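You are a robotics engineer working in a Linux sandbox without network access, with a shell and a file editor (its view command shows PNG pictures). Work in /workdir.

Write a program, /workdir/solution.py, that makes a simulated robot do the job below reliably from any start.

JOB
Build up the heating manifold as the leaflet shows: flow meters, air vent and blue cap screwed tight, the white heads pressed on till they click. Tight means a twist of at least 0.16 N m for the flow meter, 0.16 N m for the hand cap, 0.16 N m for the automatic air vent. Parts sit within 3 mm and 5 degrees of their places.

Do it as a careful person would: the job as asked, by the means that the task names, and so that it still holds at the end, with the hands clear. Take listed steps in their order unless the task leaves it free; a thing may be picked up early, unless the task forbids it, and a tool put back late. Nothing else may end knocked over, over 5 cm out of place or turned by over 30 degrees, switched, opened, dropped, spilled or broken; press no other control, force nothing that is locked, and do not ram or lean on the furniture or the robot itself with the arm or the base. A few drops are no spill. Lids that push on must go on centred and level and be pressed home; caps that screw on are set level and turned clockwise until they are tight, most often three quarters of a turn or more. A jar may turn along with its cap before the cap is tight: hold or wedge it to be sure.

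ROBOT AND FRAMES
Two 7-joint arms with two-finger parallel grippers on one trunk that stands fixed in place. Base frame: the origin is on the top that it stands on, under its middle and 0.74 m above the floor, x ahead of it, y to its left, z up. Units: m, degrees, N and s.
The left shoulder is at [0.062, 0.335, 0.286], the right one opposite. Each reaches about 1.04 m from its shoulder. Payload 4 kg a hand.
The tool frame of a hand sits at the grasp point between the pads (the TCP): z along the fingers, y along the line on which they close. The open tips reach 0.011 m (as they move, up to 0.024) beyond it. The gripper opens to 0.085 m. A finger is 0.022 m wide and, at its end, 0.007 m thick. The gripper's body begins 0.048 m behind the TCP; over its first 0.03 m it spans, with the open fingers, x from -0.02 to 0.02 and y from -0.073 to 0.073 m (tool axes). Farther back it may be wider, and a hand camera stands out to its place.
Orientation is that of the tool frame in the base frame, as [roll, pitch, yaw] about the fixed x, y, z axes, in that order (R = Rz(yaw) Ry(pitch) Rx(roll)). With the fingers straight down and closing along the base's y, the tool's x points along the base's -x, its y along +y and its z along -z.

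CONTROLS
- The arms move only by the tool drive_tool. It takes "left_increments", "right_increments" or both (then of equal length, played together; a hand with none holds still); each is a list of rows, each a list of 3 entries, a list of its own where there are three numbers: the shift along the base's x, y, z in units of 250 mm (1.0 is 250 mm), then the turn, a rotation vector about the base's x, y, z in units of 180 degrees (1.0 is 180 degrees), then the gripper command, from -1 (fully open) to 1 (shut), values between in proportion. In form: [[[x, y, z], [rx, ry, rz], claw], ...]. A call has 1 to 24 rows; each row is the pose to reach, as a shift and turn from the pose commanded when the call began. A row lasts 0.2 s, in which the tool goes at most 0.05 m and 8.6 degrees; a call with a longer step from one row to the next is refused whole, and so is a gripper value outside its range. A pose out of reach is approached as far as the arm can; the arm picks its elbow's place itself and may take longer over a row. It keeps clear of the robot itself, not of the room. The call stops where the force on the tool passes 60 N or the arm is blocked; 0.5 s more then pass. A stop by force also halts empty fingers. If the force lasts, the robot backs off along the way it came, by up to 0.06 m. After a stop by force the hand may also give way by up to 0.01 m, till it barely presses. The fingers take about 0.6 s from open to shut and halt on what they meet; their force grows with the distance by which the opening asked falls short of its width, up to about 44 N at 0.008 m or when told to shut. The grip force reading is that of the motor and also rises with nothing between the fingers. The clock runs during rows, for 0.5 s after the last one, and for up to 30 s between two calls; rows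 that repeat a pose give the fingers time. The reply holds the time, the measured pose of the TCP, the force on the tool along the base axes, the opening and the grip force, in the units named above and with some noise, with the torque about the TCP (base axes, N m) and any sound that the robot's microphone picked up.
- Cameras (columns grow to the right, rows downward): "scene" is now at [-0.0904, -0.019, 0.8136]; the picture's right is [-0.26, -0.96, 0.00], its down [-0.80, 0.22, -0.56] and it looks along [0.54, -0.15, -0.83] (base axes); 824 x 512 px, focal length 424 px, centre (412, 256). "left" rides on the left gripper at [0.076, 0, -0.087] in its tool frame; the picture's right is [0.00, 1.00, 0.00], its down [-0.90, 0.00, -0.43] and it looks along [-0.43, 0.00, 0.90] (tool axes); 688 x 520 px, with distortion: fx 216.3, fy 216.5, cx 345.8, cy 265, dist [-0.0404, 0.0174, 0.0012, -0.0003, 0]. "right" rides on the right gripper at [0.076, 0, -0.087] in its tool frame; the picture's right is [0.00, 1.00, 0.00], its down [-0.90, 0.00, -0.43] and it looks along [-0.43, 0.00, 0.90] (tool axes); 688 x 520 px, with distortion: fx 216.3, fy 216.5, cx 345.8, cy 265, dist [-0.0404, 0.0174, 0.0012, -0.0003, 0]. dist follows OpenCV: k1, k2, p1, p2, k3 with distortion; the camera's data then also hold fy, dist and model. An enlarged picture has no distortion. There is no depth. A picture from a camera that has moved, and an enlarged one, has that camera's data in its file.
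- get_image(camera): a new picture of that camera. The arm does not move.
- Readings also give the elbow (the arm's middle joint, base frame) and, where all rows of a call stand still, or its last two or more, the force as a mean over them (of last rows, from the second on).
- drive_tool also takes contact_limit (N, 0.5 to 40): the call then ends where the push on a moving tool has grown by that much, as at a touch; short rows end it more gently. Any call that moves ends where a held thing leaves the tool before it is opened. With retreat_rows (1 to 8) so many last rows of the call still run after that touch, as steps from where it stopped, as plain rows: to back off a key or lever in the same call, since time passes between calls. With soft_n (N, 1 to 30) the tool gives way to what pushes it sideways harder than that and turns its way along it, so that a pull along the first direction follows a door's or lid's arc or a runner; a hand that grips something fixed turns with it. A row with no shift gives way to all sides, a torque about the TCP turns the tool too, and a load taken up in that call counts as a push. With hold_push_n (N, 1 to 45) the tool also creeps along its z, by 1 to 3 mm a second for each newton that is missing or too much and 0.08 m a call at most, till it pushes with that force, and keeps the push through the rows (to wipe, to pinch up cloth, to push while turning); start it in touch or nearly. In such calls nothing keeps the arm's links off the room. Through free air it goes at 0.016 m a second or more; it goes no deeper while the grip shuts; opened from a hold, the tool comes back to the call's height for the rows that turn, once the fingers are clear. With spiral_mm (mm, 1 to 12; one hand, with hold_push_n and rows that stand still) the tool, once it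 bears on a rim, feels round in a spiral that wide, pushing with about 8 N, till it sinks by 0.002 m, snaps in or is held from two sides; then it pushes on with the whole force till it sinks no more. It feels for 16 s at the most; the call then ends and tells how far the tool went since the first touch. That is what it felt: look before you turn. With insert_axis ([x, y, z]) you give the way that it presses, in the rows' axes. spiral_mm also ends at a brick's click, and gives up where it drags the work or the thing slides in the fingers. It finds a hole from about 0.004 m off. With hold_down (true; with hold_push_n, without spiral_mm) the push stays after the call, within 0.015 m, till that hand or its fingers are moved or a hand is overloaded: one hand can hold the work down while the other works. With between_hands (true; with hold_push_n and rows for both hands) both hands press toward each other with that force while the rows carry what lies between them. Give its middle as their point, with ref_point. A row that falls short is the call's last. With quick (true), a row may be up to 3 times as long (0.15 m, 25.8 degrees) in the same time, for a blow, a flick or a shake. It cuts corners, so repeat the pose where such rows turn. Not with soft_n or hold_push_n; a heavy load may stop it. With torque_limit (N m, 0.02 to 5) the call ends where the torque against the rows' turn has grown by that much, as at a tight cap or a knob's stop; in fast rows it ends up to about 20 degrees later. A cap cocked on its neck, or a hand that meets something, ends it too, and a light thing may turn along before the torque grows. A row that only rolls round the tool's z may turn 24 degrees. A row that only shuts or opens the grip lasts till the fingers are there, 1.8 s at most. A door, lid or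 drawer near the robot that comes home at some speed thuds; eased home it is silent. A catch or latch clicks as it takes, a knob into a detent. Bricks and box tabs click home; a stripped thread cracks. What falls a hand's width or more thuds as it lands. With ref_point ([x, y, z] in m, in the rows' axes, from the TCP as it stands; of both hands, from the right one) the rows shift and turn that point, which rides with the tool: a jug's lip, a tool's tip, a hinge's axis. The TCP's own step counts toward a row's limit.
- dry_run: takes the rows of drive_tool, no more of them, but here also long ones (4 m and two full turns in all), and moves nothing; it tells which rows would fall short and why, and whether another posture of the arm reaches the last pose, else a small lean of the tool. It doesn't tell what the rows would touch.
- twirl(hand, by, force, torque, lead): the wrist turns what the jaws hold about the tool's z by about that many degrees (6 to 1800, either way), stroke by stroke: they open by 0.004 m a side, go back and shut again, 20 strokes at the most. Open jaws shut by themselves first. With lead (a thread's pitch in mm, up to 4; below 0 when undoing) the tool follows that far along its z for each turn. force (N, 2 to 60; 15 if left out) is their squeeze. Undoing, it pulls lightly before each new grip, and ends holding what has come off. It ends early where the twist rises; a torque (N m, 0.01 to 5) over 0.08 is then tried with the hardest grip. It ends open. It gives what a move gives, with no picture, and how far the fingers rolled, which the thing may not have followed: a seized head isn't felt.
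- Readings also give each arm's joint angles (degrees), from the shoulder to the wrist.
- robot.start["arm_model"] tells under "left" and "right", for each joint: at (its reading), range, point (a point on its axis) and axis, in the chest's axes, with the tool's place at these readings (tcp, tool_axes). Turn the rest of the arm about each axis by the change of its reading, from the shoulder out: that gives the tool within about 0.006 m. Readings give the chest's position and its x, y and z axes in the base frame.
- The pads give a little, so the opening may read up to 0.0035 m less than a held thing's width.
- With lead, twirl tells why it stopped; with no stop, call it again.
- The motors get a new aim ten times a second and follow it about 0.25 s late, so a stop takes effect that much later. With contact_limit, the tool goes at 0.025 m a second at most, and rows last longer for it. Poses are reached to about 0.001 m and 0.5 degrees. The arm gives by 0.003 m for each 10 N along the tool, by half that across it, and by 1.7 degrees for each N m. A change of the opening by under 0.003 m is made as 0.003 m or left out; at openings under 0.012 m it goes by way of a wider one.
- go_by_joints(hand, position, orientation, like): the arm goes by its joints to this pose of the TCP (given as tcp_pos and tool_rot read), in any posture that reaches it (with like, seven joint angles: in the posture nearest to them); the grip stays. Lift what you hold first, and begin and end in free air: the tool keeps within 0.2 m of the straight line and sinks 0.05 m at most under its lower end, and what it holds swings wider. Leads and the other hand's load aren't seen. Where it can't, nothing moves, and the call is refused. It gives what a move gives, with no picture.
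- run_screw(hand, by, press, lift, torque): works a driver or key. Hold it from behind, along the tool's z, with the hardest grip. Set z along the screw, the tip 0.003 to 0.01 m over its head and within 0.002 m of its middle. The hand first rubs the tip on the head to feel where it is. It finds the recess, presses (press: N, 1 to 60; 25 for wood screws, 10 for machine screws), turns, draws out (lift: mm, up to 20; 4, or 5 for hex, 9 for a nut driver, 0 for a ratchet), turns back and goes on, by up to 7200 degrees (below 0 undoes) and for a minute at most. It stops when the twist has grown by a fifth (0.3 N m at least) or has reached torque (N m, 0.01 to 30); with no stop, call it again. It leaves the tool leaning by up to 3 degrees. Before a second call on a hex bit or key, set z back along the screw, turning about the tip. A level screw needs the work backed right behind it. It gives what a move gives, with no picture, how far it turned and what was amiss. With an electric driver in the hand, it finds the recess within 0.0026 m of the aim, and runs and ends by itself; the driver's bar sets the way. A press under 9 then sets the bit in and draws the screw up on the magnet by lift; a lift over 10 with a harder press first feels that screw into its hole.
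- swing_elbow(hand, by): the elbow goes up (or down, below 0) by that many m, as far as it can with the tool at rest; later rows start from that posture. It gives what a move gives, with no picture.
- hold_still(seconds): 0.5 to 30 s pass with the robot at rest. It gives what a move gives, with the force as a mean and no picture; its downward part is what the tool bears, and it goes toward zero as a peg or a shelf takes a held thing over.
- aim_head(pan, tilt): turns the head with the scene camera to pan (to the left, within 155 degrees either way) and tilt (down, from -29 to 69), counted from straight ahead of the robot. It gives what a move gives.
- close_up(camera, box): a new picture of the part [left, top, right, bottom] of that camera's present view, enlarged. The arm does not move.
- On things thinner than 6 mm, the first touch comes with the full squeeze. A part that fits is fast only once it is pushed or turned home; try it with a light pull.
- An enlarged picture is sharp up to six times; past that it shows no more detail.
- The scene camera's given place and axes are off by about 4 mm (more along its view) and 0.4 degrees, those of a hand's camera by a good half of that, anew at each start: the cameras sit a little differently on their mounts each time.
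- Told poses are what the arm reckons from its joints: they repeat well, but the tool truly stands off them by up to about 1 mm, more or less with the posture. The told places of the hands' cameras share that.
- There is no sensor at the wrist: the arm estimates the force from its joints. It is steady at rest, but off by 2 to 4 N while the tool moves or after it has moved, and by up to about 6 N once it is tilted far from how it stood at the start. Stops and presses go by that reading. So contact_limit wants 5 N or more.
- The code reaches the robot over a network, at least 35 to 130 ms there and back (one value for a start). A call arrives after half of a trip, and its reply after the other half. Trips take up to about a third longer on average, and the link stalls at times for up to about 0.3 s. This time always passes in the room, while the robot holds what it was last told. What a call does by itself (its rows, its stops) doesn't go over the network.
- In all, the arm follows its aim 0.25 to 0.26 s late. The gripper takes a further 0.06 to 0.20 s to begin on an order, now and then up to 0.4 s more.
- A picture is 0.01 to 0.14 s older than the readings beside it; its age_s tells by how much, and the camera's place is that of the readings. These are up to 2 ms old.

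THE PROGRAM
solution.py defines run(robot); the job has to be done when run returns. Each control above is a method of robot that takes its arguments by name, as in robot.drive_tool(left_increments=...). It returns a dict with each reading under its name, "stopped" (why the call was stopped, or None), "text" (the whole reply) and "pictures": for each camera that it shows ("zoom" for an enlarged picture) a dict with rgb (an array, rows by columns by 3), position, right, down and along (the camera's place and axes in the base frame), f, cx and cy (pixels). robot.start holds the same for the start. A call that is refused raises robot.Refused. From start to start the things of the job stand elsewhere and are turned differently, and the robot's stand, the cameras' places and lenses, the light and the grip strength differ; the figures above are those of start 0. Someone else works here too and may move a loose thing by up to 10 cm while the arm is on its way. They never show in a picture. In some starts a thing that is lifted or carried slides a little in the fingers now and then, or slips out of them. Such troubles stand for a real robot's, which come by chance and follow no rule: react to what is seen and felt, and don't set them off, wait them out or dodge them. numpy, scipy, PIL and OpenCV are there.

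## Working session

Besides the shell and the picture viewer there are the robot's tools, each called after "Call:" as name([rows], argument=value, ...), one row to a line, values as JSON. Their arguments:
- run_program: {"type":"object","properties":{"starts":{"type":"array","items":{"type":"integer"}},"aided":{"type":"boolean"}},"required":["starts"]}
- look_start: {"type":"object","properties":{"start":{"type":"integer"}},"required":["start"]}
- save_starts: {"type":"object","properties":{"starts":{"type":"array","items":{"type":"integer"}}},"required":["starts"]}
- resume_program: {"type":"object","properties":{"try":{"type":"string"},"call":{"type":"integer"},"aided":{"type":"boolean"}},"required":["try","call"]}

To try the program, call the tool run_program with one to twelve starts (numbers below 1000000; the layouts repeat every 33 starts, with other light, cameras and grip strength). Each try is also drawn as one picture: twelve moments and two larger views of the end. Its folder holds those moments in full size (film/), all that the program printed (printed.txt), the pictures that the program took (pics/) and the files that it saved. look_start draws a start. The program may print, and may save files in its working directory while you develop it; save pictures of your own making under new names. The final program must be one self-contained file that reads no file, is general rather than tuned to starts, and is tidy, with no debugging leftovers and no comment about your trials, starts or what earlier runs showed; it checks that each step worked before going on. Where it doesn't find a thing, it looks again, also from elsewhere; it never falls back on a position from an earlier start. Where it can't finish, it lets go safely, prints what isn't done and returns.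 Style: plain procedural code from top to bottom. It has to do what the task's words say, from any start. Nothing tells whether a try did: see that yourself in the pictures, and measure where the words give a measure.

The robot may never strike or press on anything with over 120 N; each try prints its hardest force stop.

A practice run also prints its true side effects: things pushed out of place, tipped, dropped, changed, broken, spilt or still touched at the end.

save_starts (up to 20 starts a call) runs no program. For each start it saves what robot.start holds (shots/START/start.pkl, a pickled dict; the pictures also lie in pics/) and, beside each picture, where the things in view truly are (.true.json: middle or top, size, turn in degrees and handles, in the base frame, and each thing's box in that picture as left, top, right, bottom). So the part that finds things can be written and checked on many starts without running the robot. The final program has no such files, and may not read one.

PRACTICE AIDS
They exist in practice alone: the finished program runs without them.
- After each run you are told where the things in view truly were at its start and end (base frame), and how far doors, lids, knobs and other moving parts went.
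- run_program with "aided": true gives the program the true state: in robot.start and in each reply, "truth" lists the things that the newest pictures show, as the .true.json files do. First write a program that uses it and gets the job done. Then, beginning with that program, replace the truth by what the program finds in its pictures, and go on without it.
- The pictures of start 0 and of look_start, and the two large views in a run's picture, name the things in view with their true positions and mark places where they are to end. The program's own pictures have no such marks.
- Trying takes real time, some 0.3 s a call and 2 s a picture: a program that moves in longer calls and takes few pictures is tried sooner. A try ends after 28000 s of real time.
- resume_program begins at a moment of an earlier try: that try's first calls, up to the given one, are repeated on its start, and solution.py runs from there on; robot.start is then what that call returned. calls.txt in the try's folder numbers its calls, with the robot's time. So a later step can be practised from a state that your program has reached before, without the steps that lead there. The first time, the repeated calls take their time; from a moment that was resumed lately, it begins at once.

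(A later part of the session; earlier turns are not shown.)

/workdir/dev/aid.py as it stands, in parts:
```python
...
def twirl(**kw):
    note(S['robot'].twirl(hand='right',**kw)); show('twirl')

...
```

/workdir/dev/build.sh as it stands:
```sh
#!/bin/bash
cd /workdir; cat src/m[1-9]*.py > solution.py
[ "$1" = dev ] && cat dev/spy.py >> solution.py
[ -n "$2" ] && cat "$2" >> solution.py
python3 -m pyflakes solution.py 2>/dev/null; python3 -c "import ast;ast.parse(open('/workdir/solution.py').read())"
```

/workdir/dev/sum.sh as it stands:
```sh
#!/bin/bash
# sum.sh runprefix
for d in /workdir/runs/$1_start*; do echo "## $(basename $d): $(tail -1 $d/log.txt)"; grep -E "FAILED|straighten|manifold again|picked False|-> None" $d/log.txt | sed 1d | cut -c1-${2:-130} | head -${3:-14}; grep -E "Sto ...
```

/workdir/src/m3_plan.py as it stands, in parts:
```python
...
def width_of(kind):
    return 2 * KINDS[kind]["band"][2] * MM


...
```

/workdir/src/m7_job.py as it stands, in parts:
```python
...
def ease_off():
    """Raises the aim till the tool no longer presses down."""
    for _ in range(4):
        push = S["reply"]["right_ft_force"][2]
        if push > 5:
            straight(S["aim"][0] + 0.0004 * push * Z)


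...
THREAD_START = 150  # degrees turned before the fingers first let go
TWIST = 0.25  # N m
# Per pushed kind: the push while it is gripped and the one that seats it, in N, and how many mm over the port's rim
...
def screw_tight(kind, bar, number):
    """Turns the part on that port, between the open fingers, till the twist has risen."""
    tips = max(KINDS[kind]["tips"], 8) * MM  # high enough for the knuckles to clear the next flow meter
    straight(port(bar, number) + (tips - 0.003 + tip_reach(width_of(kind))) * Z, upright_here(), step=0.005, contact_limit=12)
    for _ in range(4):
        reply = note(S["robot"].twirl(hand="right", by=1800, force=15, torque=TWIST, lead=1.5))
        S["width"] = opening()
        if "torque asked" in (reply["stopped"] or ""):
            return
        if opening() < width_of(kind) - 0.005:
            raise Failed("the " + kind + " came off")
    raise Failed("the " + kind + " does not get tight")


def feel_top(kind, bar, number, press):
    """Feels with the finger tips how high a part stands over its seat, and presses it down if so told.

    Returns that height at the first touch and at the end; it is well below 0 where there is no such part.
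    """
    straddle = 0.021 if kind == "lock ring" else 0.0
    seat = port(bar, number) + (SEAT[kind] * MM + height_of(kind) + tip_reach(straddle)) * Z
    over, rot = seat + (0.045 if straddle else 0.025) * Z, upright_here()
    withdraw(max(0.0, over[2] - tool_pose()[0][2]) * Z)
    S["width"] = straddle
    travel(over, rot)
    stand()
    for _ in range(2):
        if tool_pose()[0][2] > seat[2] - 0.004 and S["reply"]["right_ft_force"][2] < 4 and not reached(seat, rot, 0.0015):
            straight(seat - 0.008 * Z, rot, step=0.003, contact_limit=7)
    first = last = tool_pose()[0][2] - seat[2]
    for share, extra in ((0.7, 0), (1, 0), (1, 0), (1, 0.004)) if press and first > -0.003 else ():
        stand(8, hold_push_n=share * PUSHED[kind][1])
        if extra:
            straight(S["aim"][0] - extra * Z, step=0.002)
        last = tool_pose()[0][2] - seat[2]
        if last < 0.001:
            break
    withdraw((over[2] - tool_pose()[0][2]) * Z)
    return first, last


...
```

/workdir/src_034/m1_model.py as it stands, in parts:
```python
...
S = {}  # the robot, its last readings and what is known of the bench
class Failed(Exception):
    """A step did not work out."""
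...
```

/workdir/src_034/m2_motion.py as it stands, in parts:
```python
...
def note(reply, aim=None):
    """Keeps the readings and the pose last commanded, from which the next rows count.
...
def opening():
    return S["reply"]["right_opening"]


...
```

View /tmp/m.png

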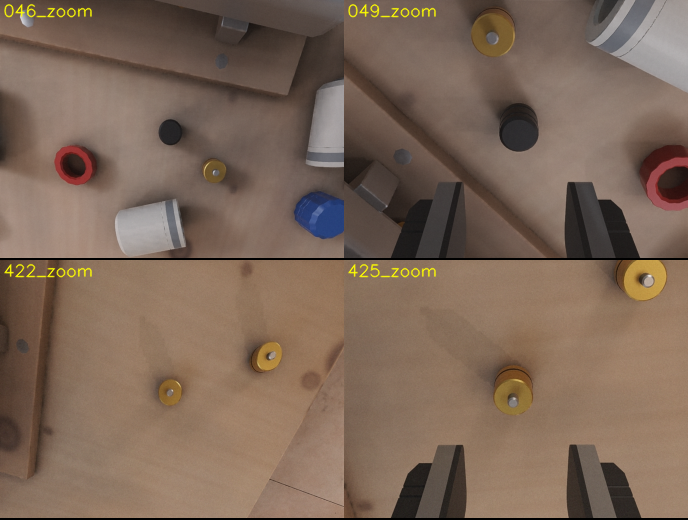

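```bash
cd /workdir && python3 - <<'EOF'
p='src/m7_job.py'; s=open(p).read()
old=s[s.index('    for _ in range(4):\n        reply = note(S["robot"].twirl'):s.index('def feel_top')]
new='''    stops = 0
    for _ in range(6):
        reply = note(S["robot"].twirl(hand="right", by=1800, force=15, torque=TWIST, lead=1.5))
        S["width"] = opening()
        stops = stops + 1 if "torque asked" in (reply["stopped"] or "") else 0
        if stops == 2:
            return
        if opening() < width_of(kind) - 0.005:
            raise Failed("the " + kind + " came off")
    raise Failed("the " + kind + " does not get tight")


'''
s=s.replace(old,new).replace('TWIST = 0.25  # N m','TWIST = 0.35  # N m; well over what counts as tight, since the wrist reads it roughly')
s=s.replace('till the twist has risen."""','till the twist has risen twice in a row."""')
open(p,'w').write(s)
EOF
dev/build.sh dev
```

```text
(no output)
```

Call:
run_program(starts=[2,4,5,6,10,12,13,15], aided=true)

```text
start 2: the program ran to its end; ended at 1706 s after 657 calls; force stops 0; side effects: none; picture: runs/038_start2/film.png
truly, at the start (base frame, m): heating manifold middle [0.474, -0.22, 0.053], turned 0.0 degrees; seat bush middle [0.68, -0.431, 0.009], turned 160.0 degrees; lock ring middle [0.331, -0.448, 0.006], turned -144.0 degrees; valve insert middle [0.588, -0.374, 0.011], turned -68.0 degrees; seat bush middle [0.384, -0.34, 0.009], turned 99.0 degrees; lock ring middle [0.25, -0.439, 0.006], turned -4.0 degrees; valve insert middle [0.338, -0.397, 0.011], turned -97.0 degrees; seat bush middle [0.516, -0.417, 0.009], turned -116.0 degrees; lock ring middle [0.228, -0.284, 0.006], turned -33.0 degrees; valve insert middle [0.763, -0.26, 0.011], turned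 -31.0 degrees; dial thermometer middle [0.766, -0.345, 0.016], turned 108.0 degrees; flow meter middle [0.24, -0.336, 0.013], turned 175.0 degrees; flow meter middle [0.434, -0.424, 0.013], turned -124.0 degrees; flow meter middle [0.28, -0.199, 0.013], turned 44.0 degrees; actuator head middle [0.501, -0.36, 0.019], turned -170.0 degrees; actuator head middle [0.65, -0.322, 0.019], turned -1.0 degrees
truly, at the end (base frame, m): heating manifold middle [0.474, -0.219, 0.053], turned 0.0 degrees; seat bush middle [0.468, -0.179, 0.098], turned 166.0 degrees; lock ring middle [0.41, -0.179, 0.123], turned -144.0 degrees; valve insert middle [0.41, -0.26, 0.073], turned -57.0 degrees; seat bush middle [0.526, -0.179, 0.098], turned 108.0 degrees; lock ring middle [0.469, -0.179, 0.123], turned 12.0 degrees; valve insert middle [0.469, -0.259, 0.073], turned -88.0 degrees; seat bush middle [0.411, -0.179, 0.098], turned -110.0 degrees; lock ring middle [0.527, -0.179, 0.123], turned -30.0 degrees; valve insert middle [0.526, -0.259, 0.073], turned -158.0 degrees; dial thermometer middle [0.584, -0.259, 0.078], turned -140.0 degrees; flow meter middle [0.526, -0.179, 0.126], turned -80.0 degrees; flow meter middle [0.41, -0.18, 0.126], turned -51.0 degrees; flow meter middle [0.468, -0.179, 0.126], turned -71.0 degrees; actuator head middle [0.41, -0.26, 0.097], turned -74.0 degrees; actuator head middle [0.526, -0.259, 0.097], turned -169.0 degrees
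air vent on red port 4: it found no way there; nothing moved

start 4: the program ran to its end; ended at 1457 s after 558 calls; force stops 0; side effects: none; picture: runs/038_start4/film.png
truly, at the start (base frame, m): heating manifold middle [0.524, -0.17, 0.053], turned 0.0 degrees; seat bush middle [0.6, -0.403, 0.009], turned -140.0 degrees; lock ring middle [0.29, -0.179, 0.006], turned 57.0 degrees; valve insert middle [0.307, -0.129, 0.011], turned -61.0 degrees; seat bush middle [0.556, -0.413, 0.009], turned -123.0 degrees; lock ring middle [0.376, -0.322, 0.006], turned 123.0 degrees; valve insert middle [0.43, -0.304, 0.011], turned 36.0 degrees; seat bush middle [0.731, -0.405, 0.009], turned -2.0 degrees; lock ring middle [0.344, -0.186, 0.006], turned -151.0 degrees; valve insert middle [0.725, -0.321, 0.011], turned -116.0 degrees; dial thermometer middle [0.718, -0.126, 0.016], turned -131.0 degrees; flow meter middle [0.511, -0.349, 0.013], turned -92.0 degrees; flow meter middle [0.422, -0.389, 0.013], turned 137.0 degrees; flow meter middle [0.264, -0.282, 0.013], turned -75.0 degrees; actuator head middle [0.575, -0.311, 0.019], turned 10.0 degrees; actuator head middle [0.777, -0.237, 0.019], turned -175.0 degrees
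truly, at the end (base frame, m): heating manifold middle [0.524, -0.17, 0.053], turned 0.0 degrees; seat bush middle [0.518, -0.13, 0.098], turned -135.0 degrees; lock ring middle [0.576, -0.13, 0.123], turned 57.0 degrees; valve insert middle [0.519, -0.21, 0.073], turned -63.0 degrees; seat bush middle [0.461, -0.13, 0.098], turned -117.0 degrees; lock ring middle [0.518, -0.13, 0.123], turned 127.0 degrees; valve insert middle [0.46, -0.21, 0.073], turned 45.0 degrees; seat bush middle [0.576, -0.13, 0.098], turned 4.0 degrees; lock ring middle [0.46, -0.129, 0.123], turned -146.0 degrees; dial thermometer middle [0.634, -0.209, 0.078], turned -36.0 degrees; flow meter middle [0.518, -0.13, 0.126], turned -63.0 degrees; flow meter middle [0.46, -0.13, 0.126], turned -82.0 degrees; flow meter middle [0.576, -0.13, 0.126], turned -63.0 degrees; actuator head middle [0.46, -0.21, 0.097], turned -83.0 degrees; actuator head middle [0.576, -0.21, 0.097], turned -13.0 degrees; hand cap middle [0.518, -0.21, 0.087], turned 26.0 degrees

start 5: the program ran to its end; ended at 1459 s after 560 calls; force stops 0; side effects: none; picture: runs/038_start5/film.png
truly, at the start (base frame, m): heating manifold middle [0.524, -0.12, 0.053], turned 0.0 degrees; seat bush middle [0.243, -0.287, 0.009], turned -123.0 degrees; lock ring middle [0.344, -0.084, 0.006], turned -43.0 degrees; valve insert middle [0.592, -0.34, 0.011], turned 113.0 degrees; seat bush middle [0.465, -0.252, 0.009], turned 34.0 degrees; lock ring middle [0.354, -0.22, 0.006], turned -48.0 degrees; valve insert middle [0.65, -0.358, 0.011], turned -179.0 degrees; seat bush middle [0.731, -0.339, 0.009], turned -123.0 degrees; lock ring middle [0.29, -0.267, 0.006], turned 55.0 degrees;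 valve insert middle [0.392, -0.31, 0.011], turned 10.0 degrees; dial thermometer middle [0.742, -0.191, 0.016], turned -113.0 degrees; flow meter middle [0.27, -0.146, 0.013], turned -99.0 degrees; flow meter middle [0.553, -0.258, 0.013], turned -113.0 degrees; flow meter middle [0.419, -0.254, 0.013], turned -92.0 degrees; actuator head middle [0.629, -0.272, 0.019], turned 164.0 degrees; actuator head middle [0.715, -0.259, 0.024], turned 9.0 degrees
truly, at the end (base frame, m): heating manifold middle [0.524, -0.12, 0.053], turned 0.0 degrees; seat bush middle [0.576, -0.08, 0.098], turned -137.0 degrees; lock ring middle [0.517, -0.08, 0.123], turned -37.0 degrees; valve insert middle [0.461, -0.159, 0.073], turned 111.0 degrees; seat bush middle [0.461, -0.079, 0.098], turned 39.0 degrees; lock ring middle [0.461, -0.079, 0.123], turned -46.0 degrees; valve insert middle [0.518, -0.159, 0.073], turned -168.0 degrees; seat bush middle [0.519, -0.079, 0.098], turned -118.0 degrees; lock ring middle [0.577, -0.079, 0.123], turned 40.0 degrees; valve insert middle [0.576, -0.159, 0.073], turned 17.0 degrees; dial thermometer middle [0.634, -0.159, 0.078], turned -42.0 degrees; flow meter middle [0.576, -0.08, 0.126], turned -32.0 degrees; flow meter middle [0.518, -0.08, 0.126], turned -65.0 degrees; flow meter middle [0.46, -0.08, 0.126], turned -66.0 degrees; actuator head middle [0.577, -0.159, 0.098], turned -96.0 degrees; actuator head middle [0.46, -0.16, 0.097], turned 17.0 degrees
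valve insert on blue port 1: the fingers missed the valve insert

start 6: the program ran to its end; ended at 1488 s after 574 calls; force stops 0; side effects: none; picture: runs/038_start6/film.png
truly, at the start (base frame, m): heating manifold middle [0.524, -0.12, 0.053], turned 0.0 degrees; seat bush middle [0.271, -0.12, 0.009], turned -174.0 degrees; lock ring middle [0.4, -0.251, 0.006], turned -80.0 degrees; valve insert middle [0.714, -0.283, 0.011], turned 35.0 degrees; seat bush middle [0.414, -0.378, 0.009], turned -77.0 degrees; lock ring middle [0.518, -0.271, 0.006], turned -102.0 degrees; valve insert middle [0.697, -0.09, 0.011], turned 74.0 degrees; seat bush middle [0.514, -0.363, 0.009], turned 135.0 degrees; lock ring middle [0.374, -0.318, 0.006], turned 48.0 degrees; valve insert middle [0.588, -0.27, 0.011], turned 136.0 degrees; dial thermometer middle [0.583, -0.331, 0.016], turned -20.0 degrees; flow meter middle [0.326, -0.151, 0.013], turned -86.0 degrees; flow meter middle [0.265, -0.31, 0.013], turned 157.0 degrees; flow meter middle [0.293, -0.235, 0.013], turned -114.0 degrees; actuator head middle [0.765, -0.088, 0.019], turned -7.0 degrees; actuator head middle [0.656, -0.293, 0.019], turned 151.0 degrees
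truly, at the end (base frame, m): heating manifold middle [0.524, -0.119, 0.053], turned 0.0 degrees; seat bush middle [0.577, -0.078, 0.098], turned -176.0 degrees; lock ring middle [0.518, -0.078, 0.123], turned -78.0 degrees; seat bush middle [0.519, -0.078, 0.098], turned -71.0 degrees; lock ring middle [0.46, -0.078, 0.123], turned -99.0 degrees; seat bush middle [0.461, -0.079, 0.098], turned 141.0 degrees; lock ring middle [0.576, -0.078, 0.123], turned 52.0 degrees; valve insert middle [0.46, -0.158, 0.073], turned 133.0 degrees; dial thermometer middle [0.635, -0.158, 0.078], turned 26.0 degrees; flow meter middle [0.46, -0.079, 0.126], turned -35.0 degrees; flow meter middle [0.576, -0.078, 0.126], turned -62.0 degrees; flow meter middle [0.518, -0.079, 0.126], turned -49.0 degrees; actuator head middle [0.577, -0.158, 0.097], turned -121.0 degrees; actuator head middle [0.461, -0.159, 0.097], turned -109.0 degrees; hand cap middle [0.518, -0.159, 0.087], turned -74.0 degrees; automatic air vent middle [0.634, -0.078, 0.129], turned -86.0 degrees

start 10: the program ran to its end; ended at 1599 s after 603 calls; force stops 0; side effects: none; picture: runs/038_start10/film.png
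truly, at the start (base frame, m): heating manifold middle [0.524, -0.12, 0.053], turned 0.0 degrees; seat bush middle [0.451, -0.261, 0.009], turned 85.0 degrees; lock ring middle [0.403, -0.25, 0.006], turned 30.0 degrees; valve insert middle [0.543, -0.258, 0.011], turned 20.0 degrees; seat bush middle [0.409, -0.307, 0.009], turned -127.0 degrees; lock ring middle [0.361, -0.347, 0.006], turned 169.0 degrees; valve insert middle [0.686, -0.336, 0.011], turned 89.0 degrees; seat bush middle [0.572, -0.312, 0.009], turned -25.0 degrees; lock ring middle [0.33, -0.086, 0.006], turned -140.0 degrees; valve insert middle [0.788, -0.119, 0.011], turned 21.0 degrees; dial thermometer middle [0.673, -0.278, 0.016], turned -66.0 degrees; flow meter middle [0.254, -0.243, 0.013], turned 50.0 degrees; flow meter middle [0.572, -0.368, 0.013], turned 26.0 degrees; flow meter middle [0.505, -0.312, 0.013], turned 2.0 degrees; actuator head middle [0.717, -0.139, 0.019], turned 69.0 degrees; actuator head middle [0.6, -0.255, 0.019], turned -1.0 degrees
truly, at the end (base frame, m): heating manifold middle [0.524, -0.12, 0.053], turned 0.0 degrees; seat bush middle [0.461, -0.08, 0.098], turned 89.0 degrees; lock ring middle [0.46, -0.08, 0.123], turned 32.0 degrees; valve insert middle [0.461, -0.16, 0.073], turned 21.0 degrees; seat bush middle [0.577, -0.079, 0.098], turned -133.0 degrees; lock ring middle [0.576, -0.079, 0.123], turned 176.0 degrees; valve insert middle [0.519, -0.16, 0.073], turned 101.0 degrees; seat bush middle [0.519, -0.079, 0.098], turned -21.0 degrees; lock ring middle [0.518, -0.08, 0.123], turned -145.0 degrees; valve insert middle [0.577, -0.159, 0.073], turned 89.0 degrees; dial thermometer middle [0.635, -0.159, 0.078], turned -32.0 degrees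; flow meter middle [0.518, -0.08, 0.126], turned -64.0 degrees; flow meter middle [0.576, -0.079, 0.126], turned -61.0 degrees; flow meter middle [0.46, -0.08, 0.126], turned -72.0 degrees; actuator head middle [0.577, -0.159, 0.097], turned -84.0 degrees; actuator head middle [0.461, -0.16, 0.097], turned -89.0 degrees
seat bush on red port 3: the fingers missed the seat bush

start 12: the program ran to its end; ended at 929 s after 432 calls; force stops 0; side effects: none; picture: runs/038_start12/film.png
truly, at the start (base frame, m): heating manifold middle [0.524, -0.12, 0.053], turned 0.0 degrees; seat bush middle [0.34, -0.189, 0.009], turned -68.0 degrees; lock ring middle [0.348, -0.306, 0.006], turned -135.0 degrees; valve insert middle [0.522, -0.237, 0.011], turned 33.0 degrees; seat bush middle [0.319, -0.373, 0.009], turned 60.0 degrees; lock ring middle [0.646, -0.309, 0.006], turned -180.0 degrees; valve insert middle [0.701, -0.093, 0.011], turned -176.0 degrees; seat bush middle [0.268, -0.241, 0.009], turned 12.0 degrees; lock ring middle [0.282, -0.316, 0.006], turned -11.0 degrees; valve insert middle [0.457, -0.337, 0.011], turned -40.0 degrees; dial thermometer middle [0.799, -0.201, 0.016], turned -80.0 degrees; flow meter middle [0.534, -0.321, 0.013], turned -101.0 degrees; flow meter middle [0.338, -0.085, 0.013], turned -2.0 degrees; flow meter middle [0.276, -0.15, 0.013], turned 91.0 degrees; actuator head middle [0.434, -0.265, 0.019], turned 174.0 degrees; actuator head middle [0.662, -0.373, 0.019], turned 52.0 degrees
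truly, at the end (base frame, m): heating manifold middle [0.53, -0.094, 0.053], turned -4.0 degrees; seat bush middle [0.469, -0.05, 0.098], turned -75.0 degrees; lock ring middle [0.348, -0.306, 0.006], turned -135.0 degrees; valve insert middle [0.522, -0.237, 0.011], turned 33.0 degrees; seat bush middle [0.527, -0.053, 0.098], turned 62.0 degrees; lock ring middle [0.646, -0.309, 0.006], turned -180.0 degrees; valve insert middle [0.701, -0.093, 0.011], turned -176.0 degrees; seat bush middle [0.585, -0.057, 0.098], turned -8.0 degrees; lock ring middle [0.282, -0.316, 0.006], turned -11.0 degrees; valve insert middle [0.457, -0.337, 0.011], turned -40.0 degrees; dial thermometer middle [0.799, -0.201, 0.016], turned -80.0 degrees; flow meter middle [0.469, -0.05, 0.126], turned -69.0 degrees; flow meter middle [0.332, -0.15, 0.013], turned 31.0 degrees; flow meter middle [0.526, -0.054, 0.13], turned -175.0 degrees; actuator head middle [0.434, -0.265, 0.019], turned 174.0 degrees; actuator head middle [0.662, -0.373, 0.019], turned 52.0 degrees
flow meter on red port 2: the flow meter does not go on
flow meter on red port 2: the flow meter slipped out
flow meter on red port 2: the port is not to be made out
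flow meter on red port 2: the port is not to be made out
flow meter on red port 2: the port is not to be made out
flow meter on red port 2: the port is not to be made out
flow meter on red port 2: the fingers met something on the way to the flow meter
flow meter on red port 2: the port is not to be made out
Stopped: it did not work in several tries
Not done: flow meter on red port 2
Not done: flow meter on red port 3
Not done: lock ring on red port 1
Not done: lock ring on red port 2
Not done: lock ring on red port 3
Not done: air vent on red port 4
Not done: valve insert on blue port 1
Not done: valve insert on blue port 2
Not done: valve insert on blue port 3
Not done: hand cap on blue port 2
Not done: actuator head on blue port 1
Not done: actuator head on blue port 3
Not done: thermometer on blue port 4

start 13: the program ran to its end; ended at 1780 s after 722 calls; force stops 0; side effects: none; picture: runs/038_start13/film.png
truly, at the start (base frame, m): heating manifold middle [0.524, -0.12, 0.053], turned 0.0 degrees; seat bush middle [0.4, -0.257, 0.009], turned -38.0 degrees; lock ring middle [0.293, -0.298, 0.006], turned -62.0 degrees; valve insert middle [0.675, -0.332, 0.011], turned -126.0 degrees; seat bush middle [0.36, -0.295, 0.009], turned -1.0 degrees; lock ring middle [0.405, -0.357, 0.006], turned 130.0 degrees; valve insert middle [0.718, -0.256, 0.011], turned -113.0 degrees; seat bush middle [0.304, -0.355, 0.009], turned -90.0 degrees; lock ring middle [0.522, -0.284, 0.006], turned -37.0 degrees; valve insert middle [0.464, -0.309, 0.011], turned 133.0 degrees; dial thermometer middle [0.778, -0.284, 0.016], turned -162.0 degrees; flow meter middle [0.327, -0.122, 0.013], turned 178.0 degrees; flow meter middle [0.607, -0.304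, 0.013], turned -51.0 degrees; flow meter middle [0.333, -0.24, 0.013], turned 168.0 degrees; actuator head middle [0.736, -0.166, 0.019], turned 177.0 degrees; actuator head middle [0.835, -0.361, 0.019], turned 21.0 degrees
truly, at the end (base frame, m): heating manifold middle [0.524, -0.12, 0.053], turned 0.0 degrees; seat bush middle [0.461, -0.08, 0.098], turned -34.0 degrees; lock ring middle [0.576, -0.08, 0.123], turned -44.0 degrees; valve insert middle [0.576, -0.16, 0.073], turned -124.0 degrees; seat bush middle [0.518, -0.08, 0.098], turned -4.0 degrees; lock ring middle [0.517, -0.081, 0.123], turned 136.0 degrees; seat bush middle [0.577, -0.08, 0.098], turned -81.0 degrees; lock ring middle [0.46, -0.08, 0.123], turned -33.0 degrees; valve insert middle [0.46, -0.16, 0.073], turned 129.0 degrees; dial thermometer middle [0.635, -0.16, 0.078], turned -84.0 degrees; flow meter middle [0.46, -0.08, 0.126], turned 158.0 degrees; flow meter middle [0.518, -0.08, 0.126], turned -75.0 degrees; flow meter middle [0.576, -0.08, 0.126], turned -101.0 degrees; actuator head middle [0.576, -0.16, 0.097], turned -172.0 degrees; actuator head middle [0.461, -0.159, 0.098], turned -95.0 degrees; hand cap middle [0.518, -0.16, 0.087], turned -42.0 degrees
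actuator head on blue port 3: the actuator head slipped out
actuator head on blue port 3: the actuator head slipped out
actuator head on blue port 3: the actuator head slipped out

start 15: the program ran to its end; ended at 1670 s after 690 calls; force stops 0; side effects: none; picture: runs/038_start15/film.png
truly, at the start (base frame, m): heating manifold middle [0.574, -0.22, 0.053], turned 0.0 degrees; seat bush middle [0.731, -0.453, 0.009], turned 159.0 degrees; lock ring middle [0.336, -0.25, 0.006], turned 41.0 degrees; valve insert middle [0.468, -0.337, 0.011], turned -111.0 degrees; seat bush middle [0.847, -0.432, 0.009], turned 89.0 degrees; lock ring middle [0.381, -0.362, 0.006], turned -68.0 degrees; valve insert middle [0.741, -0.229, 0.011], turned -138.0 degrees; seat bush middle [0.612, -0.473, 0.009], turned -120.0 degrees; lock ring middle [0.448, -0.413, 0.006], turned 45.0 degrees; dial thermometer middle [0.797, -0.211, 0.016], turned -1.0 degrees; flow meter middle [0.317, -0.44, 0.013], turned -69.0 degrees; flow meter middle [0.394, -0.168, 0.013], turned 161.0 degrees; flow meter middle [0.536, -0.366, 0.013], turned 41.0 degrees; actuator head middle [0.665, -0.429, 0.019], turned 66.0 degrees; actuator head middle [0.622, -0.35, 0.019], turned -74.0 degrees; hand cap middle [0.693, -0.346, 0.014], turned 41.0 degrees
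truly, at the end (base frame, m): heating manifold middle [0.574, -0.221, 0.053], turned 0.0 degrees; seat bush middle [0.568, -0.181, 0.098], turned 165.0 degrees; lock ring middle [0.626, -0.181, 0.123], turned 44.0 degrees; valve insert middle [0.509, -0.261, 0.073], turned -116.0 degrees; lock ring middle [0.568, -0.181, 0.123], turned -62.0 degrees; valve insert middle [0.567, -0.261, 0.073], turned -131.0 degrees; seat bush middle [0.51, -0.181, 0.098], turned -112.0 degrees; lock ring middle [0.51, -0.182, 0.123], turned 52.0 degrees; dial thermometer middle [0.684, -0.262, 0.078], turned 32.0 degrees; flow meter middle [0.568, -0.181, 0.126], turned -63.0 degrees; flow meter middle [0.626, -0.181, 0.126], turned -82.0 degrees; flow meter middle [0.51, -0.181, 0.126], turned -71.0 degrees; actuator head middle [0.51, -0.261, 0.097], turned -95.0 degrees; actuator head middle [0.626, -0.261, 0.097], turned -110.0 degrees; hand cap middle [0.568, -0.261, 0.087], turned 34.0 degrees; automatic air vent middle [0.684, -0.181, 0.129], turned -82.0 degrees
actuator head on blue port 3: the actuator head slipped out
actuator head on blue port 3: the actuator head slipped out
```

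```bash
cd /workdir; dev/sum.sh 038 150 20; grep -n "flow meter', 'red', 2" -A90 runs/038_start12/log.txt | cut -c1-230 | head -75
```

```text
## 038_start10: 1598.5 end 17 cpu 113
 182.8 FAILED the fingers missed the seat bush call 90 pic 25
1487.8 straighten [31.4, 73.8, 84.0, 56.5, 94.6, -101.9, -175.3]
1594.4 straighten [14.0, 47.6, -5.1, 64.6, 4.0, 68.0, 21.1]
## 038_start12:  929.3 end 4 cpu 175
 503.3 FAILED the flow meter does not go on call 201 pic 42
 505.3 straighten [50.3, 41.3, 27.3, 73.0, -15.3, 72.7, -104.6]
 510.4 FAILED the flow meter slipped out call 205 pic 42
 564.4 manifold again (array([ 0.5, -0.1,  0. ]), np.float64(-3.8847400927757536))
 572.7 manifold again (array([ 0.5, -0.1,  0. ]), np.float64(-3.9016337467263975))
 580.7 manifold again (array([ 0.5, -0.1,  0. ]), np.float64(-3.836258255197617))
 580.7 FAILED the port is not to be made out call 240 pic 59
 622.2 manifold again (array([ 0.5, -0.1,  0. ]), np.float64(-3.78381691715201))
 629.8 manifold again (array([ 0.5, -0.1,  0. ]), np.float64(-3.7702020002985934))
 636.7 manifold again (array([ 0.5, -0.1,  0. ]), np.float64(-3.7812867613553287))
 636.7 FAILED the port is not to be made out call 275 pic 76
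 693.4 manifold again (array([ 0.5, -0.1,  0. ]), np.float64(-3.875058802988674))
 703.0 manifold again (array([ 0.5, -0.1,  0. ]), np.float64(-3.905655279614901))
 712.1 manifold again (array([ 0.5, -0.1,  0. ]), np.float64(-3.8610056072897945))
 712.1 FAILED the port is not to be made out call 311 pic 93
 763.0 manifold again (array([ 0.5, -0.1,  0. ]), np.float64(-3.802053246352846))
 771.8 manifold again (array([ 0.5, -0.1,  0. ]), np.float64(-3.8384223611320496))
 779.6 manifold again (array([ 0.5, -0.1,  0. ]), np.float64(-3.9243200568818217))
 779.6 FAILED the port is not to be made out call 347 pic 110
 864.9 FAILED the fingers met something on the way to the flow meter call 393 pic 125
Stopped: it did not work in several tries
## 038_start13: 1780.4 end 17 cpu 123
1445.4 FAILED the actuator head slipped out call 534 pic 99
1515.8 FAILED the actuator head slipped out call 573 pic 112
1570.0 FAILED the actuator head slipped out call 608 pic 124
1776.3 straighten [13.9, 47.6, -5.1, 64.8, 3.8, 67.7, 21.2]
## 038_start15: 1670.1 end 17 cpu 100
 165.2 picked False w 0.0301
 167.5 look bush@[-52.  57.] t0 -> None pic 26
1455.1 FAILED the actuator head slipped out call 550 pic 103
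1551.7 FAILED the actuator head slipped out call 609 pic 119
1664.8 straighten [14.1, 51.9, 19.1, 57.0, -15.7, 73.2, 42.7]
## 038_start2: 1705.8 end 17 cpu 108
 948.2 straighten [-48.3, 81.6, -42.7, 63.3, -24.0, 71.6, 122.7]
 962.5 straighten [-47.3, 80.2, -39.2, 64.0, -27.8, 71.7, 124.8]
 976.7 straighten [-47.3, 79.9, -39.2, 64.4, -27.7, 71.2, 125.2]
1701.5 straighten [11.7, 38.7, 6.8, 82.7, -4.6, 59.1, 35.9]
## 038_start4: 1456.5 end 17 cpu 81
1452.0 straighten [9.6, 45.5, -4.4, 69.0, 3.6, 65.8, 26.1]
## 038_start5: 1458.5 end 17 cpu 91
1040.9 FAILED the fingers missed the valve insert call 358 pic 69
1454.5 straighten [15.1, 47.4, -2.9, 64.7, 2.5, 68.2, 22.2]
## 038_start6: 1487.8 end 17 cpu 76
 873.3 picked False w 0.0475
1476.0 straighten [45.7, 64.3, 77.0, 66.8, 118.6, -89.0, -122.3]
77: 391.4 == ('flow meter', 'red', 2) call 154
78- 392.8 port red 2 origin [ 516.9 -120.3    0. ] truth-est [1.1 0.3 0. ]
79- 397.0 look meter@[-573.  239.] t101 -> meter@[-573.  240.] t101 q0.93 s0.69 truth-est [ 0.5 -0.2 -0. ] tilt 101/101 pic 36
80- 397.0 grip then 101 w 30 cost 7.4 margin 12.5 gap 7 lean 21 call 158
81- 404.8    #162 drive contact=12 [ 275.5 -163.3   29. ] F [1.4, 1.1, 0.6] w 0.0435  
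82- 410.6 picked True w 0.0299
83- 418.5    #167 drive contact=6 [ 519.1 -302.4   29.2] F [-0.3, -0.1, 1.5] w 0.0299 touch 
84- 423.5 set meter@[-323.   75.] t101
85- 425.9 look meter@[-323.   75.] t101 -> meter@[-322.   76.] t101 q0.92 s0.69 truth-est [ 0.3  0.1 -0. ] tilt 101/101 pic 38
86- 425.9 grip then 0 w 30 cost 6.6 margin 11.4 gap 7 lean 41 call 171
87- 429.6    #174 drive contact=12 [ 526.  -312.9   27.1] F [-0.1, -0.9, 0.4] w 0.0444  
88- 435.3 picked True w 0.0296
89- 441.9    #179 drive contact=6 [ 543.3 -328.2   24.6] F [-0.8, 1.1, 0.5] w 0.0296 touch 
90- 447.4 set meter@[-308.   75.] t0
91- 452.3 look meter@[-308.   75.] t0 -> meter@[-309.   75.] t0 q0.94 s0.79 truth-est [0.8 0.7 0. ] tilt 0/0 pic 40
92- 452.3 grip then None w 30 cost 0.0 margin 12.6 gap 7 lean 0 call 183
93- 454.9    #186 drive contact=12 [ 540.2 -314.9   26.5] F [-1.1, 0.7, 1.1] w 0.0435  
94- 460.6 picked True w 0.0296
95- 463.1 over port True in hand truth-est [0.7 0.1 3.5] tilt 0/0 pic 42
96- 463.1    #191 drive contact=7 [517.1 -80.4 126.5] F [-1.8, -0.8, 6.3] w 0.0296  
97- 466.0    #192 drive hold_pu=10 [517.1 -80.4 126.5] F [-2.8, -1.5, 9.7] w 0.0296  
98- 467.2    #193 drive hold_pu=10 [518.2 -79.7 125.9] F [-1.4, 0.0, 8.2] w 0.0296  
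99- 471.7 rolled (150, 10) sank 0.60 base-port [ 1.3  0.6 -6.6]
100- 471.7    #194 drive hold_pu=6 [517.3 -80.5 126.4] F [-1.5, -0.6, 4.5] w 0.0296  
101- 476.2 rolled (-150, 6) sank -0.50 base-port [ 0.2 -0.2 -6.1]
102- 476.2    #195 drive hold_pu=10 spiral_=4 [516.6 -81.9 126.5] F [-0.7, -0.1, 10.0] w 0.0296  ['the right tool went since the first touch: [-0.0006, -0.0012, -0.0001]']
103- 493.0    #196 drive hold_pu=10 [516.7 -81.8 126.5] F [-0.6, 0.0, 9.9] w 0.0296  
104- 494.2    #197 drive hold_pu=10 [517.4 -80.7 125.6] F [-0.4, 1.2, 10.8] w 0.0296  
105- 498.7 rolled (150, 10) sank 0.90 base-port [ 0.8 -0.2 -6.9]
106- 503.3 FAILED the flow meter does not go on call 201 pic 42
107- 505.3 straighten [50.3, 41.3, 27.3, 73.0, -15.3, 72.7, -104.6]
108- 505.3    #203 drive  [505.  -30.4 178. ] F [-1.2, -12.8, -23.3] w 0.0299 stopped in row 3 (right hand): the arm was blocked; the commanded pose is now the measured 
109- 506.5    #204 go_by  [521.2 -65.8 216.1] F [-1.0, 0.6, 0.5] w 0.0 stopped (right hand): the held thing left the tool; the commanded pose is now the measured 
110- 510.4 FAILED the flow meter slipped out call 205 pic 42
111- 526.3 survey 15 of 13 vent@[-115.  224.] t90; head@[-416.  124.] t90; cap@[-189.  140.] t0; thermometer@[-51. 188.] t0; meter@[-511.  304.] t101; head@[-187.   16.] t90; ring@[-203.   80.] t0; insert@[-327.  152.] t0; ring@[-
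112- 564.4 manifold again (array([ 0.5, -0.1,  0. ]), np.float64(-3.8847400927757536))
113- 572.7 manifold again (array([ 0.5, -0.1,  0. ]), np.float64(-3.9016337467263975))
114- 580.7 manifold again (array([ 0.5, -0.1,  0. ]), np.float64(-3.836258255197617))
115- 580.7 FAILED the port is not to be made out call 240 pic 59
116- 599.8 survey 15 of 13 vent@[-419.  363.] t90; meter@[-388.  257.] t180; bush@[-196.  375.] t90; head@[-416.  124.] t90; vent@[-115.  225.] t90; thermometer@[-50. 188.] t0; head@[-188.   16.] t90; cap@[-189.  140.] t0; ring@[-
117- 622.2 manifold again (array([ 0.5, -0.1,  0. ]), np.float64(-3.78381691715201))
118- 629.8 manifold again (array([ 0.5, -0.1,  0. ]), np.float64(-3.7702020002985934))
119- 636.7 manifold again (array([ 0.5, -0.1,  0. ]), np.float64(-3.7812867613553287))
120- 636.7 FAILED the port is not to be made out call 275 pic 76
121- 661.4 survey 15 of 13 vent@[-419.  363.] t90; meter@[-388.  257.] t180; bush@[-196.  375.] t90; head@[-416.  124.] t90; vent@[-115.  226.] t90; head@[-188.   16.] t90; cap@[-190.  140.] t0; thermometer@[-51. 188.] t0; ring@[-
122- 693.4 manifold again (array([ 0.5, -0.1,  0. ]), np.float64(-3.875058802988674))
123- 703.0 manifold again (array([ 0.5, -0.1,  0. ]), np.float64(-3.905655279614901))
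124- 712.1 manifold again (array([ 0.5, -0.1,  0. ]), np.float64(-3.8610056072897945))
125- 712.1 FAILED the port is not to be made out call 311 pic 93
126- 732.6 survey 15 of 13 vent@[-419.  363.] t90; meter@[-388.  257.] t180; bush@[-196.  375.] t90; head@[-187.   16.] t90; head@[-416.  124.] t90; vent@[-115.  225.] t90; thermometer@[-50. 188.] t0; cap@[-190.  140.] t0; ring@[-
127- 763.0 manifold again (array([ 0.5, -0.1,  0. ]), np.float64(-3.802053246352846))
128- 771.8 manifold again (array([ 0.5, -0.1,  0. ]), np.float64(-3.8384223611320496))
129- 779.6 manifold again (array([ 0.5, -0.1,  0. ]), np.float64(-3.9243200568818217))
130- 779.6 FAILED the port is not to be made out call 347 pic 110
131- 800.0 survey 15 of 13 vent@[-419.  363.] t90; meter@[-388.  257.] t180; bush@[-196.  375.] t90; head@[-416.  124.] t90; vent@[-115.  225.] t90; thermometer@[-50. 188.] t0; cap@[-190.  140.] t0; meter@[-511.  304.] t101; head@
132- 819.7 port red 2 origin [526.  -93.7   0. ] truth-est [-2.   0.1  0. ]
133- 823.1 look meter@[-511.  304.] t101 -> meter@[-512.  304.] t101 q0.84 s0.69 truth-est [ 1.   0.3 -0. ] tilt 101/101 pic 120
134- 823.1 grip then 101 w 30 cost 8.2 margin 8.7 gap 7 lean 16 call 368
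135- 826.0    #371 drive contact=12 [323.1 -89.6  36.5] F [0.4, 1.2, 0.8] w 0.0432  
136- 832.4 picked True w 0.0299
137- 834.5    #375 drive contact=6 [ 316.7 -150.3   36.7] F [-0.8, 0.4, 2.4] w 0.0299 touch 
138- 840.0 set meter@[-518.  240.] t101
139- 841.0 look meter@[-518.  240.] t101 -> meter@[-518.  239.] t101 q0.90 s0.69 truth-est [ 0.8  0.5 -0. ] tilt 101/101 pic 122
140- 841.0 grip then 101 w 30 cost 10.2 margin 14.0 gap 7 lean 11 call 379
141- 843.2    #382 drive contact=12 [ 316.1 -151.2   29.5] F [-0.2, 0.8, 1.6] w 0.044  
142- 849.3 picked True w 0.0296
143- 851.1    #386 drive contact=6 [ 315.7 -149.4   29.3] F [-0.1, -0.4, 2.0] w 0.0296 touch 
144- 856.4 set meter@[-518.  240.] t101
145- 857.5 look meter@[-518.  240.] t101 -> meter@[-518.  240.] t101 q0.90 s0.69 truth-est [ 1.1 -0.3 -0. ] tilt 101/101 pic 124
146- 857.5 grip then 0 w 30 cost 13.0 margin 2.3 gap 7 lean 47 call 390
147- 861.2    #393 drive contact=12 [ 335.4 -157.9   32.5] F [-0.9, 1.1, 1.8] w 0.0432 touch 
148- 864.9 FAILED the fingers met something on the way to the flow meter call 393 pic 125
149- 886.6 survey 15 of 13 vent@[-419.  363.] t90; meter@[-388.  257.] t180; bush@[-196.  375.] t90; head@[-416.  124.] t90; cap@[-189.  140.] t0; vent@[-115.  225.] t90; thermometer@[-51. 188.] t0; head@[-188.   16.] t90; ring@[-
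150- 909.4 manifold again (array([ 0.5, -0.1,  0. ]), np.float64(-3.8747949988760855))
151- 916.3 manifold again (array([ 0.5, -0.1,  0. ]), np.float64(-3.850644796000748))
```

```bash
cd /workdir && grep -n "air vent', 'red', 4" -A26 runs/038_start2/log.txt | cut -c1-250 | head -30; echo; grep -n "actuator head', 'blue', 3" -A42 runs/038_start13/log.txt | grep -v survey | cut -c1-190 | head -44
```

```text
185: 919.5 == ('air vent', 'red', 4) call 336
186- 920.4 port red 4 origin [ 467.9 -219.2    0. ] truth-est [ 0.1 -0.8  0. ]
187- 923.9 look vent@[-154.  282.] t90 -> vent@[-154.  282.] t90 q0.90 s0.58 - pic 68
188- 923.9 grip then 0 w 34 cost 6.7 margin 8.6 gap 7 lean 23 call 340
189- 933.2    #344 drive contact=12 [ 647.  -215.1   30.9] F [-1.2, -0.1, 0.1] w 0.0481  
190- 939.3 picked True w 0.0331
191- 948.2 straighten [-48.3, 81.6, -42.7, 63.3, -24.0, 71.6, 122.7]
192- 950.0    #350 go_by  [ 500.1 -299.5  300. ] F [-1.2, 0.5, 0.9] w 0.0331  
193- 962.5 straighten [-47.3, 80.2, -39.2, 64.0, -27.8, 71.7, 124.8]
194- 964.3    #353 go_by  [ 499.7 -300.5  299.6] F [-0.5, 1.5, -0.7] w 0.0331  
195- 976.7 straighten [-47.3, 79.9, -39.2, 64.4, -27.7, 71.2, 125.2]
196- 978.5 REFUSED go_by_joints it found no way there; nothing moved
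197- 998.2 survey 7 of 8 head@[-299.  129.] t90; head@[-143.  158.] t90; thermometer@[-33. 144.] t0; cap@[-36.  52.] t0; insert@[-461.   92.] t0; insert@[-211.  115.] t0; insert@[-36. 229.] t0
198-1013.4 port red 4 origin [ 467.9 -218.9    0. ] truth-est [ 0.1 -1.1  0. ]
199-1018.8    #376 drive contact=6 [ 648.5 -425.    35.2] F [-2.3, 2.2, 4.3] w 0.0331  
200-1024.0 set vent@[-143.   75.] t0
201-1030.3 look vent@[-143.   75.] t0 -> vent@[-143.   77.] t0 q0.92 s0.71 - pic 79
202-1030.3 grip then None w 34 cost 0.2 margin 31.7 gap 7 lean 0 call 380
203-1033.9    #383 drive contact=12 [ 656.7 -412.    50.7] F [-0.9, -0.5, 0.9] w 0.0476  
204-1040.4 picked True w 0.0336
205-1044.6 over port True in hand - pic 81
206-1044.6    #388 drive contact=7 [ 584.3 -179.1  154.7] F [-0.9, -0.7, 1.8] w 0.0336 touch 
207-1047.5    #389 drive hold_pu=10 [ 584.3 -179.1  154.7] F [-4.2, -2.8, 8.6] w 0.0336  
208-1048.7    #390 drive hold_pu=10 [ 583.5 -179.5  153.8] F [-6.1, -3.0, 9.2] w 0.0336  
209-1053.2 rolled (150, 10) sank 0.90 base-port [-0.2 -0.2 -2.8]
210-1056.4    #393 drive contact=12 [ 584.7 -178.3  152.1] F [-1.9, -1.1, 1.9] w 0.0435  
211-1057.2    #394 twirl by=1800 force=15 torque=0.35 lead=1.5 [ 583.7 -179.1  149.8] F [0.3, -1.0, 0.8] w 0.0505  ['fingers rolled: 760.0', 'strokes: 5']
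--
215:1164.3 felt ('air vent', 'red', 4) [-0.9 -0.9]
216-1164.3 == ('valve insert', 'blue', 1) call 401

290:1429.2 == ('actuator head', 'blue', 3) call 524
291-1431.1 port blue 3 origin [ 517.8 -119.9    0. ] truth-est [ 0.2 -0.1  0. ]
292-1433.2 look head@[-113.  222.] t90 -> head@[-113.  223.] t90 q1.03 s0.75 truth-est [0.3 0.3 0. ] tilt 90/90 pic 98
293-1433.2 grip then 90 w 38 cost 6.8 margin 17.2 gap 7 lean 10 call 528
294-1436.8    #531 drive contact=12 [ 731.4 -166.9   31.4] F [-2.2, 0.1, -1.1] w 0.0525  
295-1442.8 picked True w 0.0378
296-1442.8    #534 drive  [ 628.4 -268.    62.8] F [-2.6, 0.9, 1.0] w 0.0 stopped in row 4 (right hand): the held thing left the tool; the commanded pose is now the 
297-1445.4 FAILED the actuator head slipped out call 534 pic 99
298-1446.6    #536 drive  [ 622.6 -265.9   95.3] F [-1.9, 0.3, 0.8] w 0.0 stopped in row 3 (right hand): the held thing left the tool; the commanded pose is now the 
300-1476.3 port blue 3 origin [ 517.8 -119.7    0. ] truth-est [ 0.2 -0.3  0. ]
301-1478.4 look head@[-226.  118.] t90 -> head@[-227.  117.] t90 q0.99 s0.71 truth-est [ 0.5 -0.1  0. ] tilt 90/90 pic 109
302-1478.4 grip then 0 w 38 cost 6.0 margin 14.0 gap 7 lean 20 call 556
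303-1480.5    #559 drive contact=12 [ 628.6 -274.3   28.7] F [-2.8, 1.5, 0.9] w 0.0525  
304-1487.1 picked True w 0.0378
305-1492.9    #563 drive contact=6 [ 629.1 -280.7   31.2] F [-0.2, 1.6, -1.0] w 0.0378 touch 
306-1498.7 set head@[-218.  120.] t0
307-1504.5 look head@[-218.  120.] t0 -> head@[-219.  120.] t0 q0.99 s0.75 truth-est [0.7 0.2 0. ] tilt 0/0 pic 111
308-1504.5 grip then None w 38 cost 0.3 margin 32.1 gap 7 lean 0 call 567
309-1508.3    #570 drive contact=12 [ 630.6 -269.1   44.5] F [-2.4, 0.1, 0.6] w 0.0515  
310-1514.4 picked True w 0.0381
311-1514.4    #573 drive  [ 599.2 -196.4  139.4] F [-2.4, 1.3, -0.5] w 0.0 stopped in row 4 (right hand): the held thing left the tool; the commanded pose is now the 
312-1515.8 FAILED the actuator head slipped out call 573 pic 112
313-1521.0 port blue 3 origin [ 517.5 -119.5    0. ] truth-est [ 0.5 -0.5  0. ]
314-1524.2    #581 drive contact=7 [ 575.5 -159.6  136.7] F [-1.8, 0.4, 0.0] w 0.0  
315:1528.1 felt ('actuator head', 'blue', 3) [-8.2 -8.2]
317-1553.3 port blue 3 origin [ 517.5 -119.7    0. ] truth-est [ 0.5 -0.3  0. ]
318-1555.7 look head@[-169.  193.] t90 -> head@[-169.  193.] t90 q0.98 s0.74 truth-est [-0.1 -0.6  0. ] tilt 91/90 pic 123
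319-1555.7 grip then 90 w 38 cost 11.1 margin 10.7 gap 7 lean 24 call 602
320-1560.2    #605 drive contact=12 [ 685.7 -202.6   35.1] F [-2.4, 0.3, 0.3] w 0.0515  
321-1567.0 picked True w 0.0371
322-1567.0    #608 drive  [ 639.5 -264.9   60.7] F [-2.6, 1.5, -0.7] w 0.0013 stopped in row 10 (right hand): the held thing left the tool; the commanded pose is now th 
323-1570.0 FAILED the actuator head slipped out call 608 pic 124
325-1602.3 port blue 3 origin [ 517.6 -120.     0. ] truth-est [0.4 0.  0. ]
326-1604.7 look head@[-230.  150.] t90 -> head@[-230.  150.] t90 q0.99 s0.72 truth-est [0.5 0.4 0. ] tilt 90/90 pic 134
327-1604.7 grip then 90 w 48 cost 9.9 margin 11.9 gap 7 lean 12 call 630
328-1607.8    #633 drive contact=12 [ 619.4 -236.9   30.8] F [-1.8, -0.9, 0.6] w 0.0621  
329-1613.8 picked True w 0.048
330-1620.0    #637 drive contact=6 [ 617.  -268.6   31.1] F [-2.9, 1.1, -0.1] w 0.048 touch 
331-1625.8 set head@[-233.  120.] t90
332-1626.9 look head@[-233.  120.] t90 -> head@[-233.  120.] t90 q0.99 s0.69 truth-est [0.1 0.6 0. ] tilt 90/90 pic 136
333-1626.9 grip then 90 w 48 cost 12.2 margin 20.9 gap 7 lean 0 call 641
334-1629.7    #644 drive contact=12 [ 615.7 -269.6   30.9] F [-2.4, 1.0, 0.0] w 0.0621  
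335-1636.4 picked True w 0.048
336-1641.9    #648 drive contact=6 [ 616.7 -269.3   30.9] F [-1.3, -0.2, 0.6] w 0.048 touch 
```

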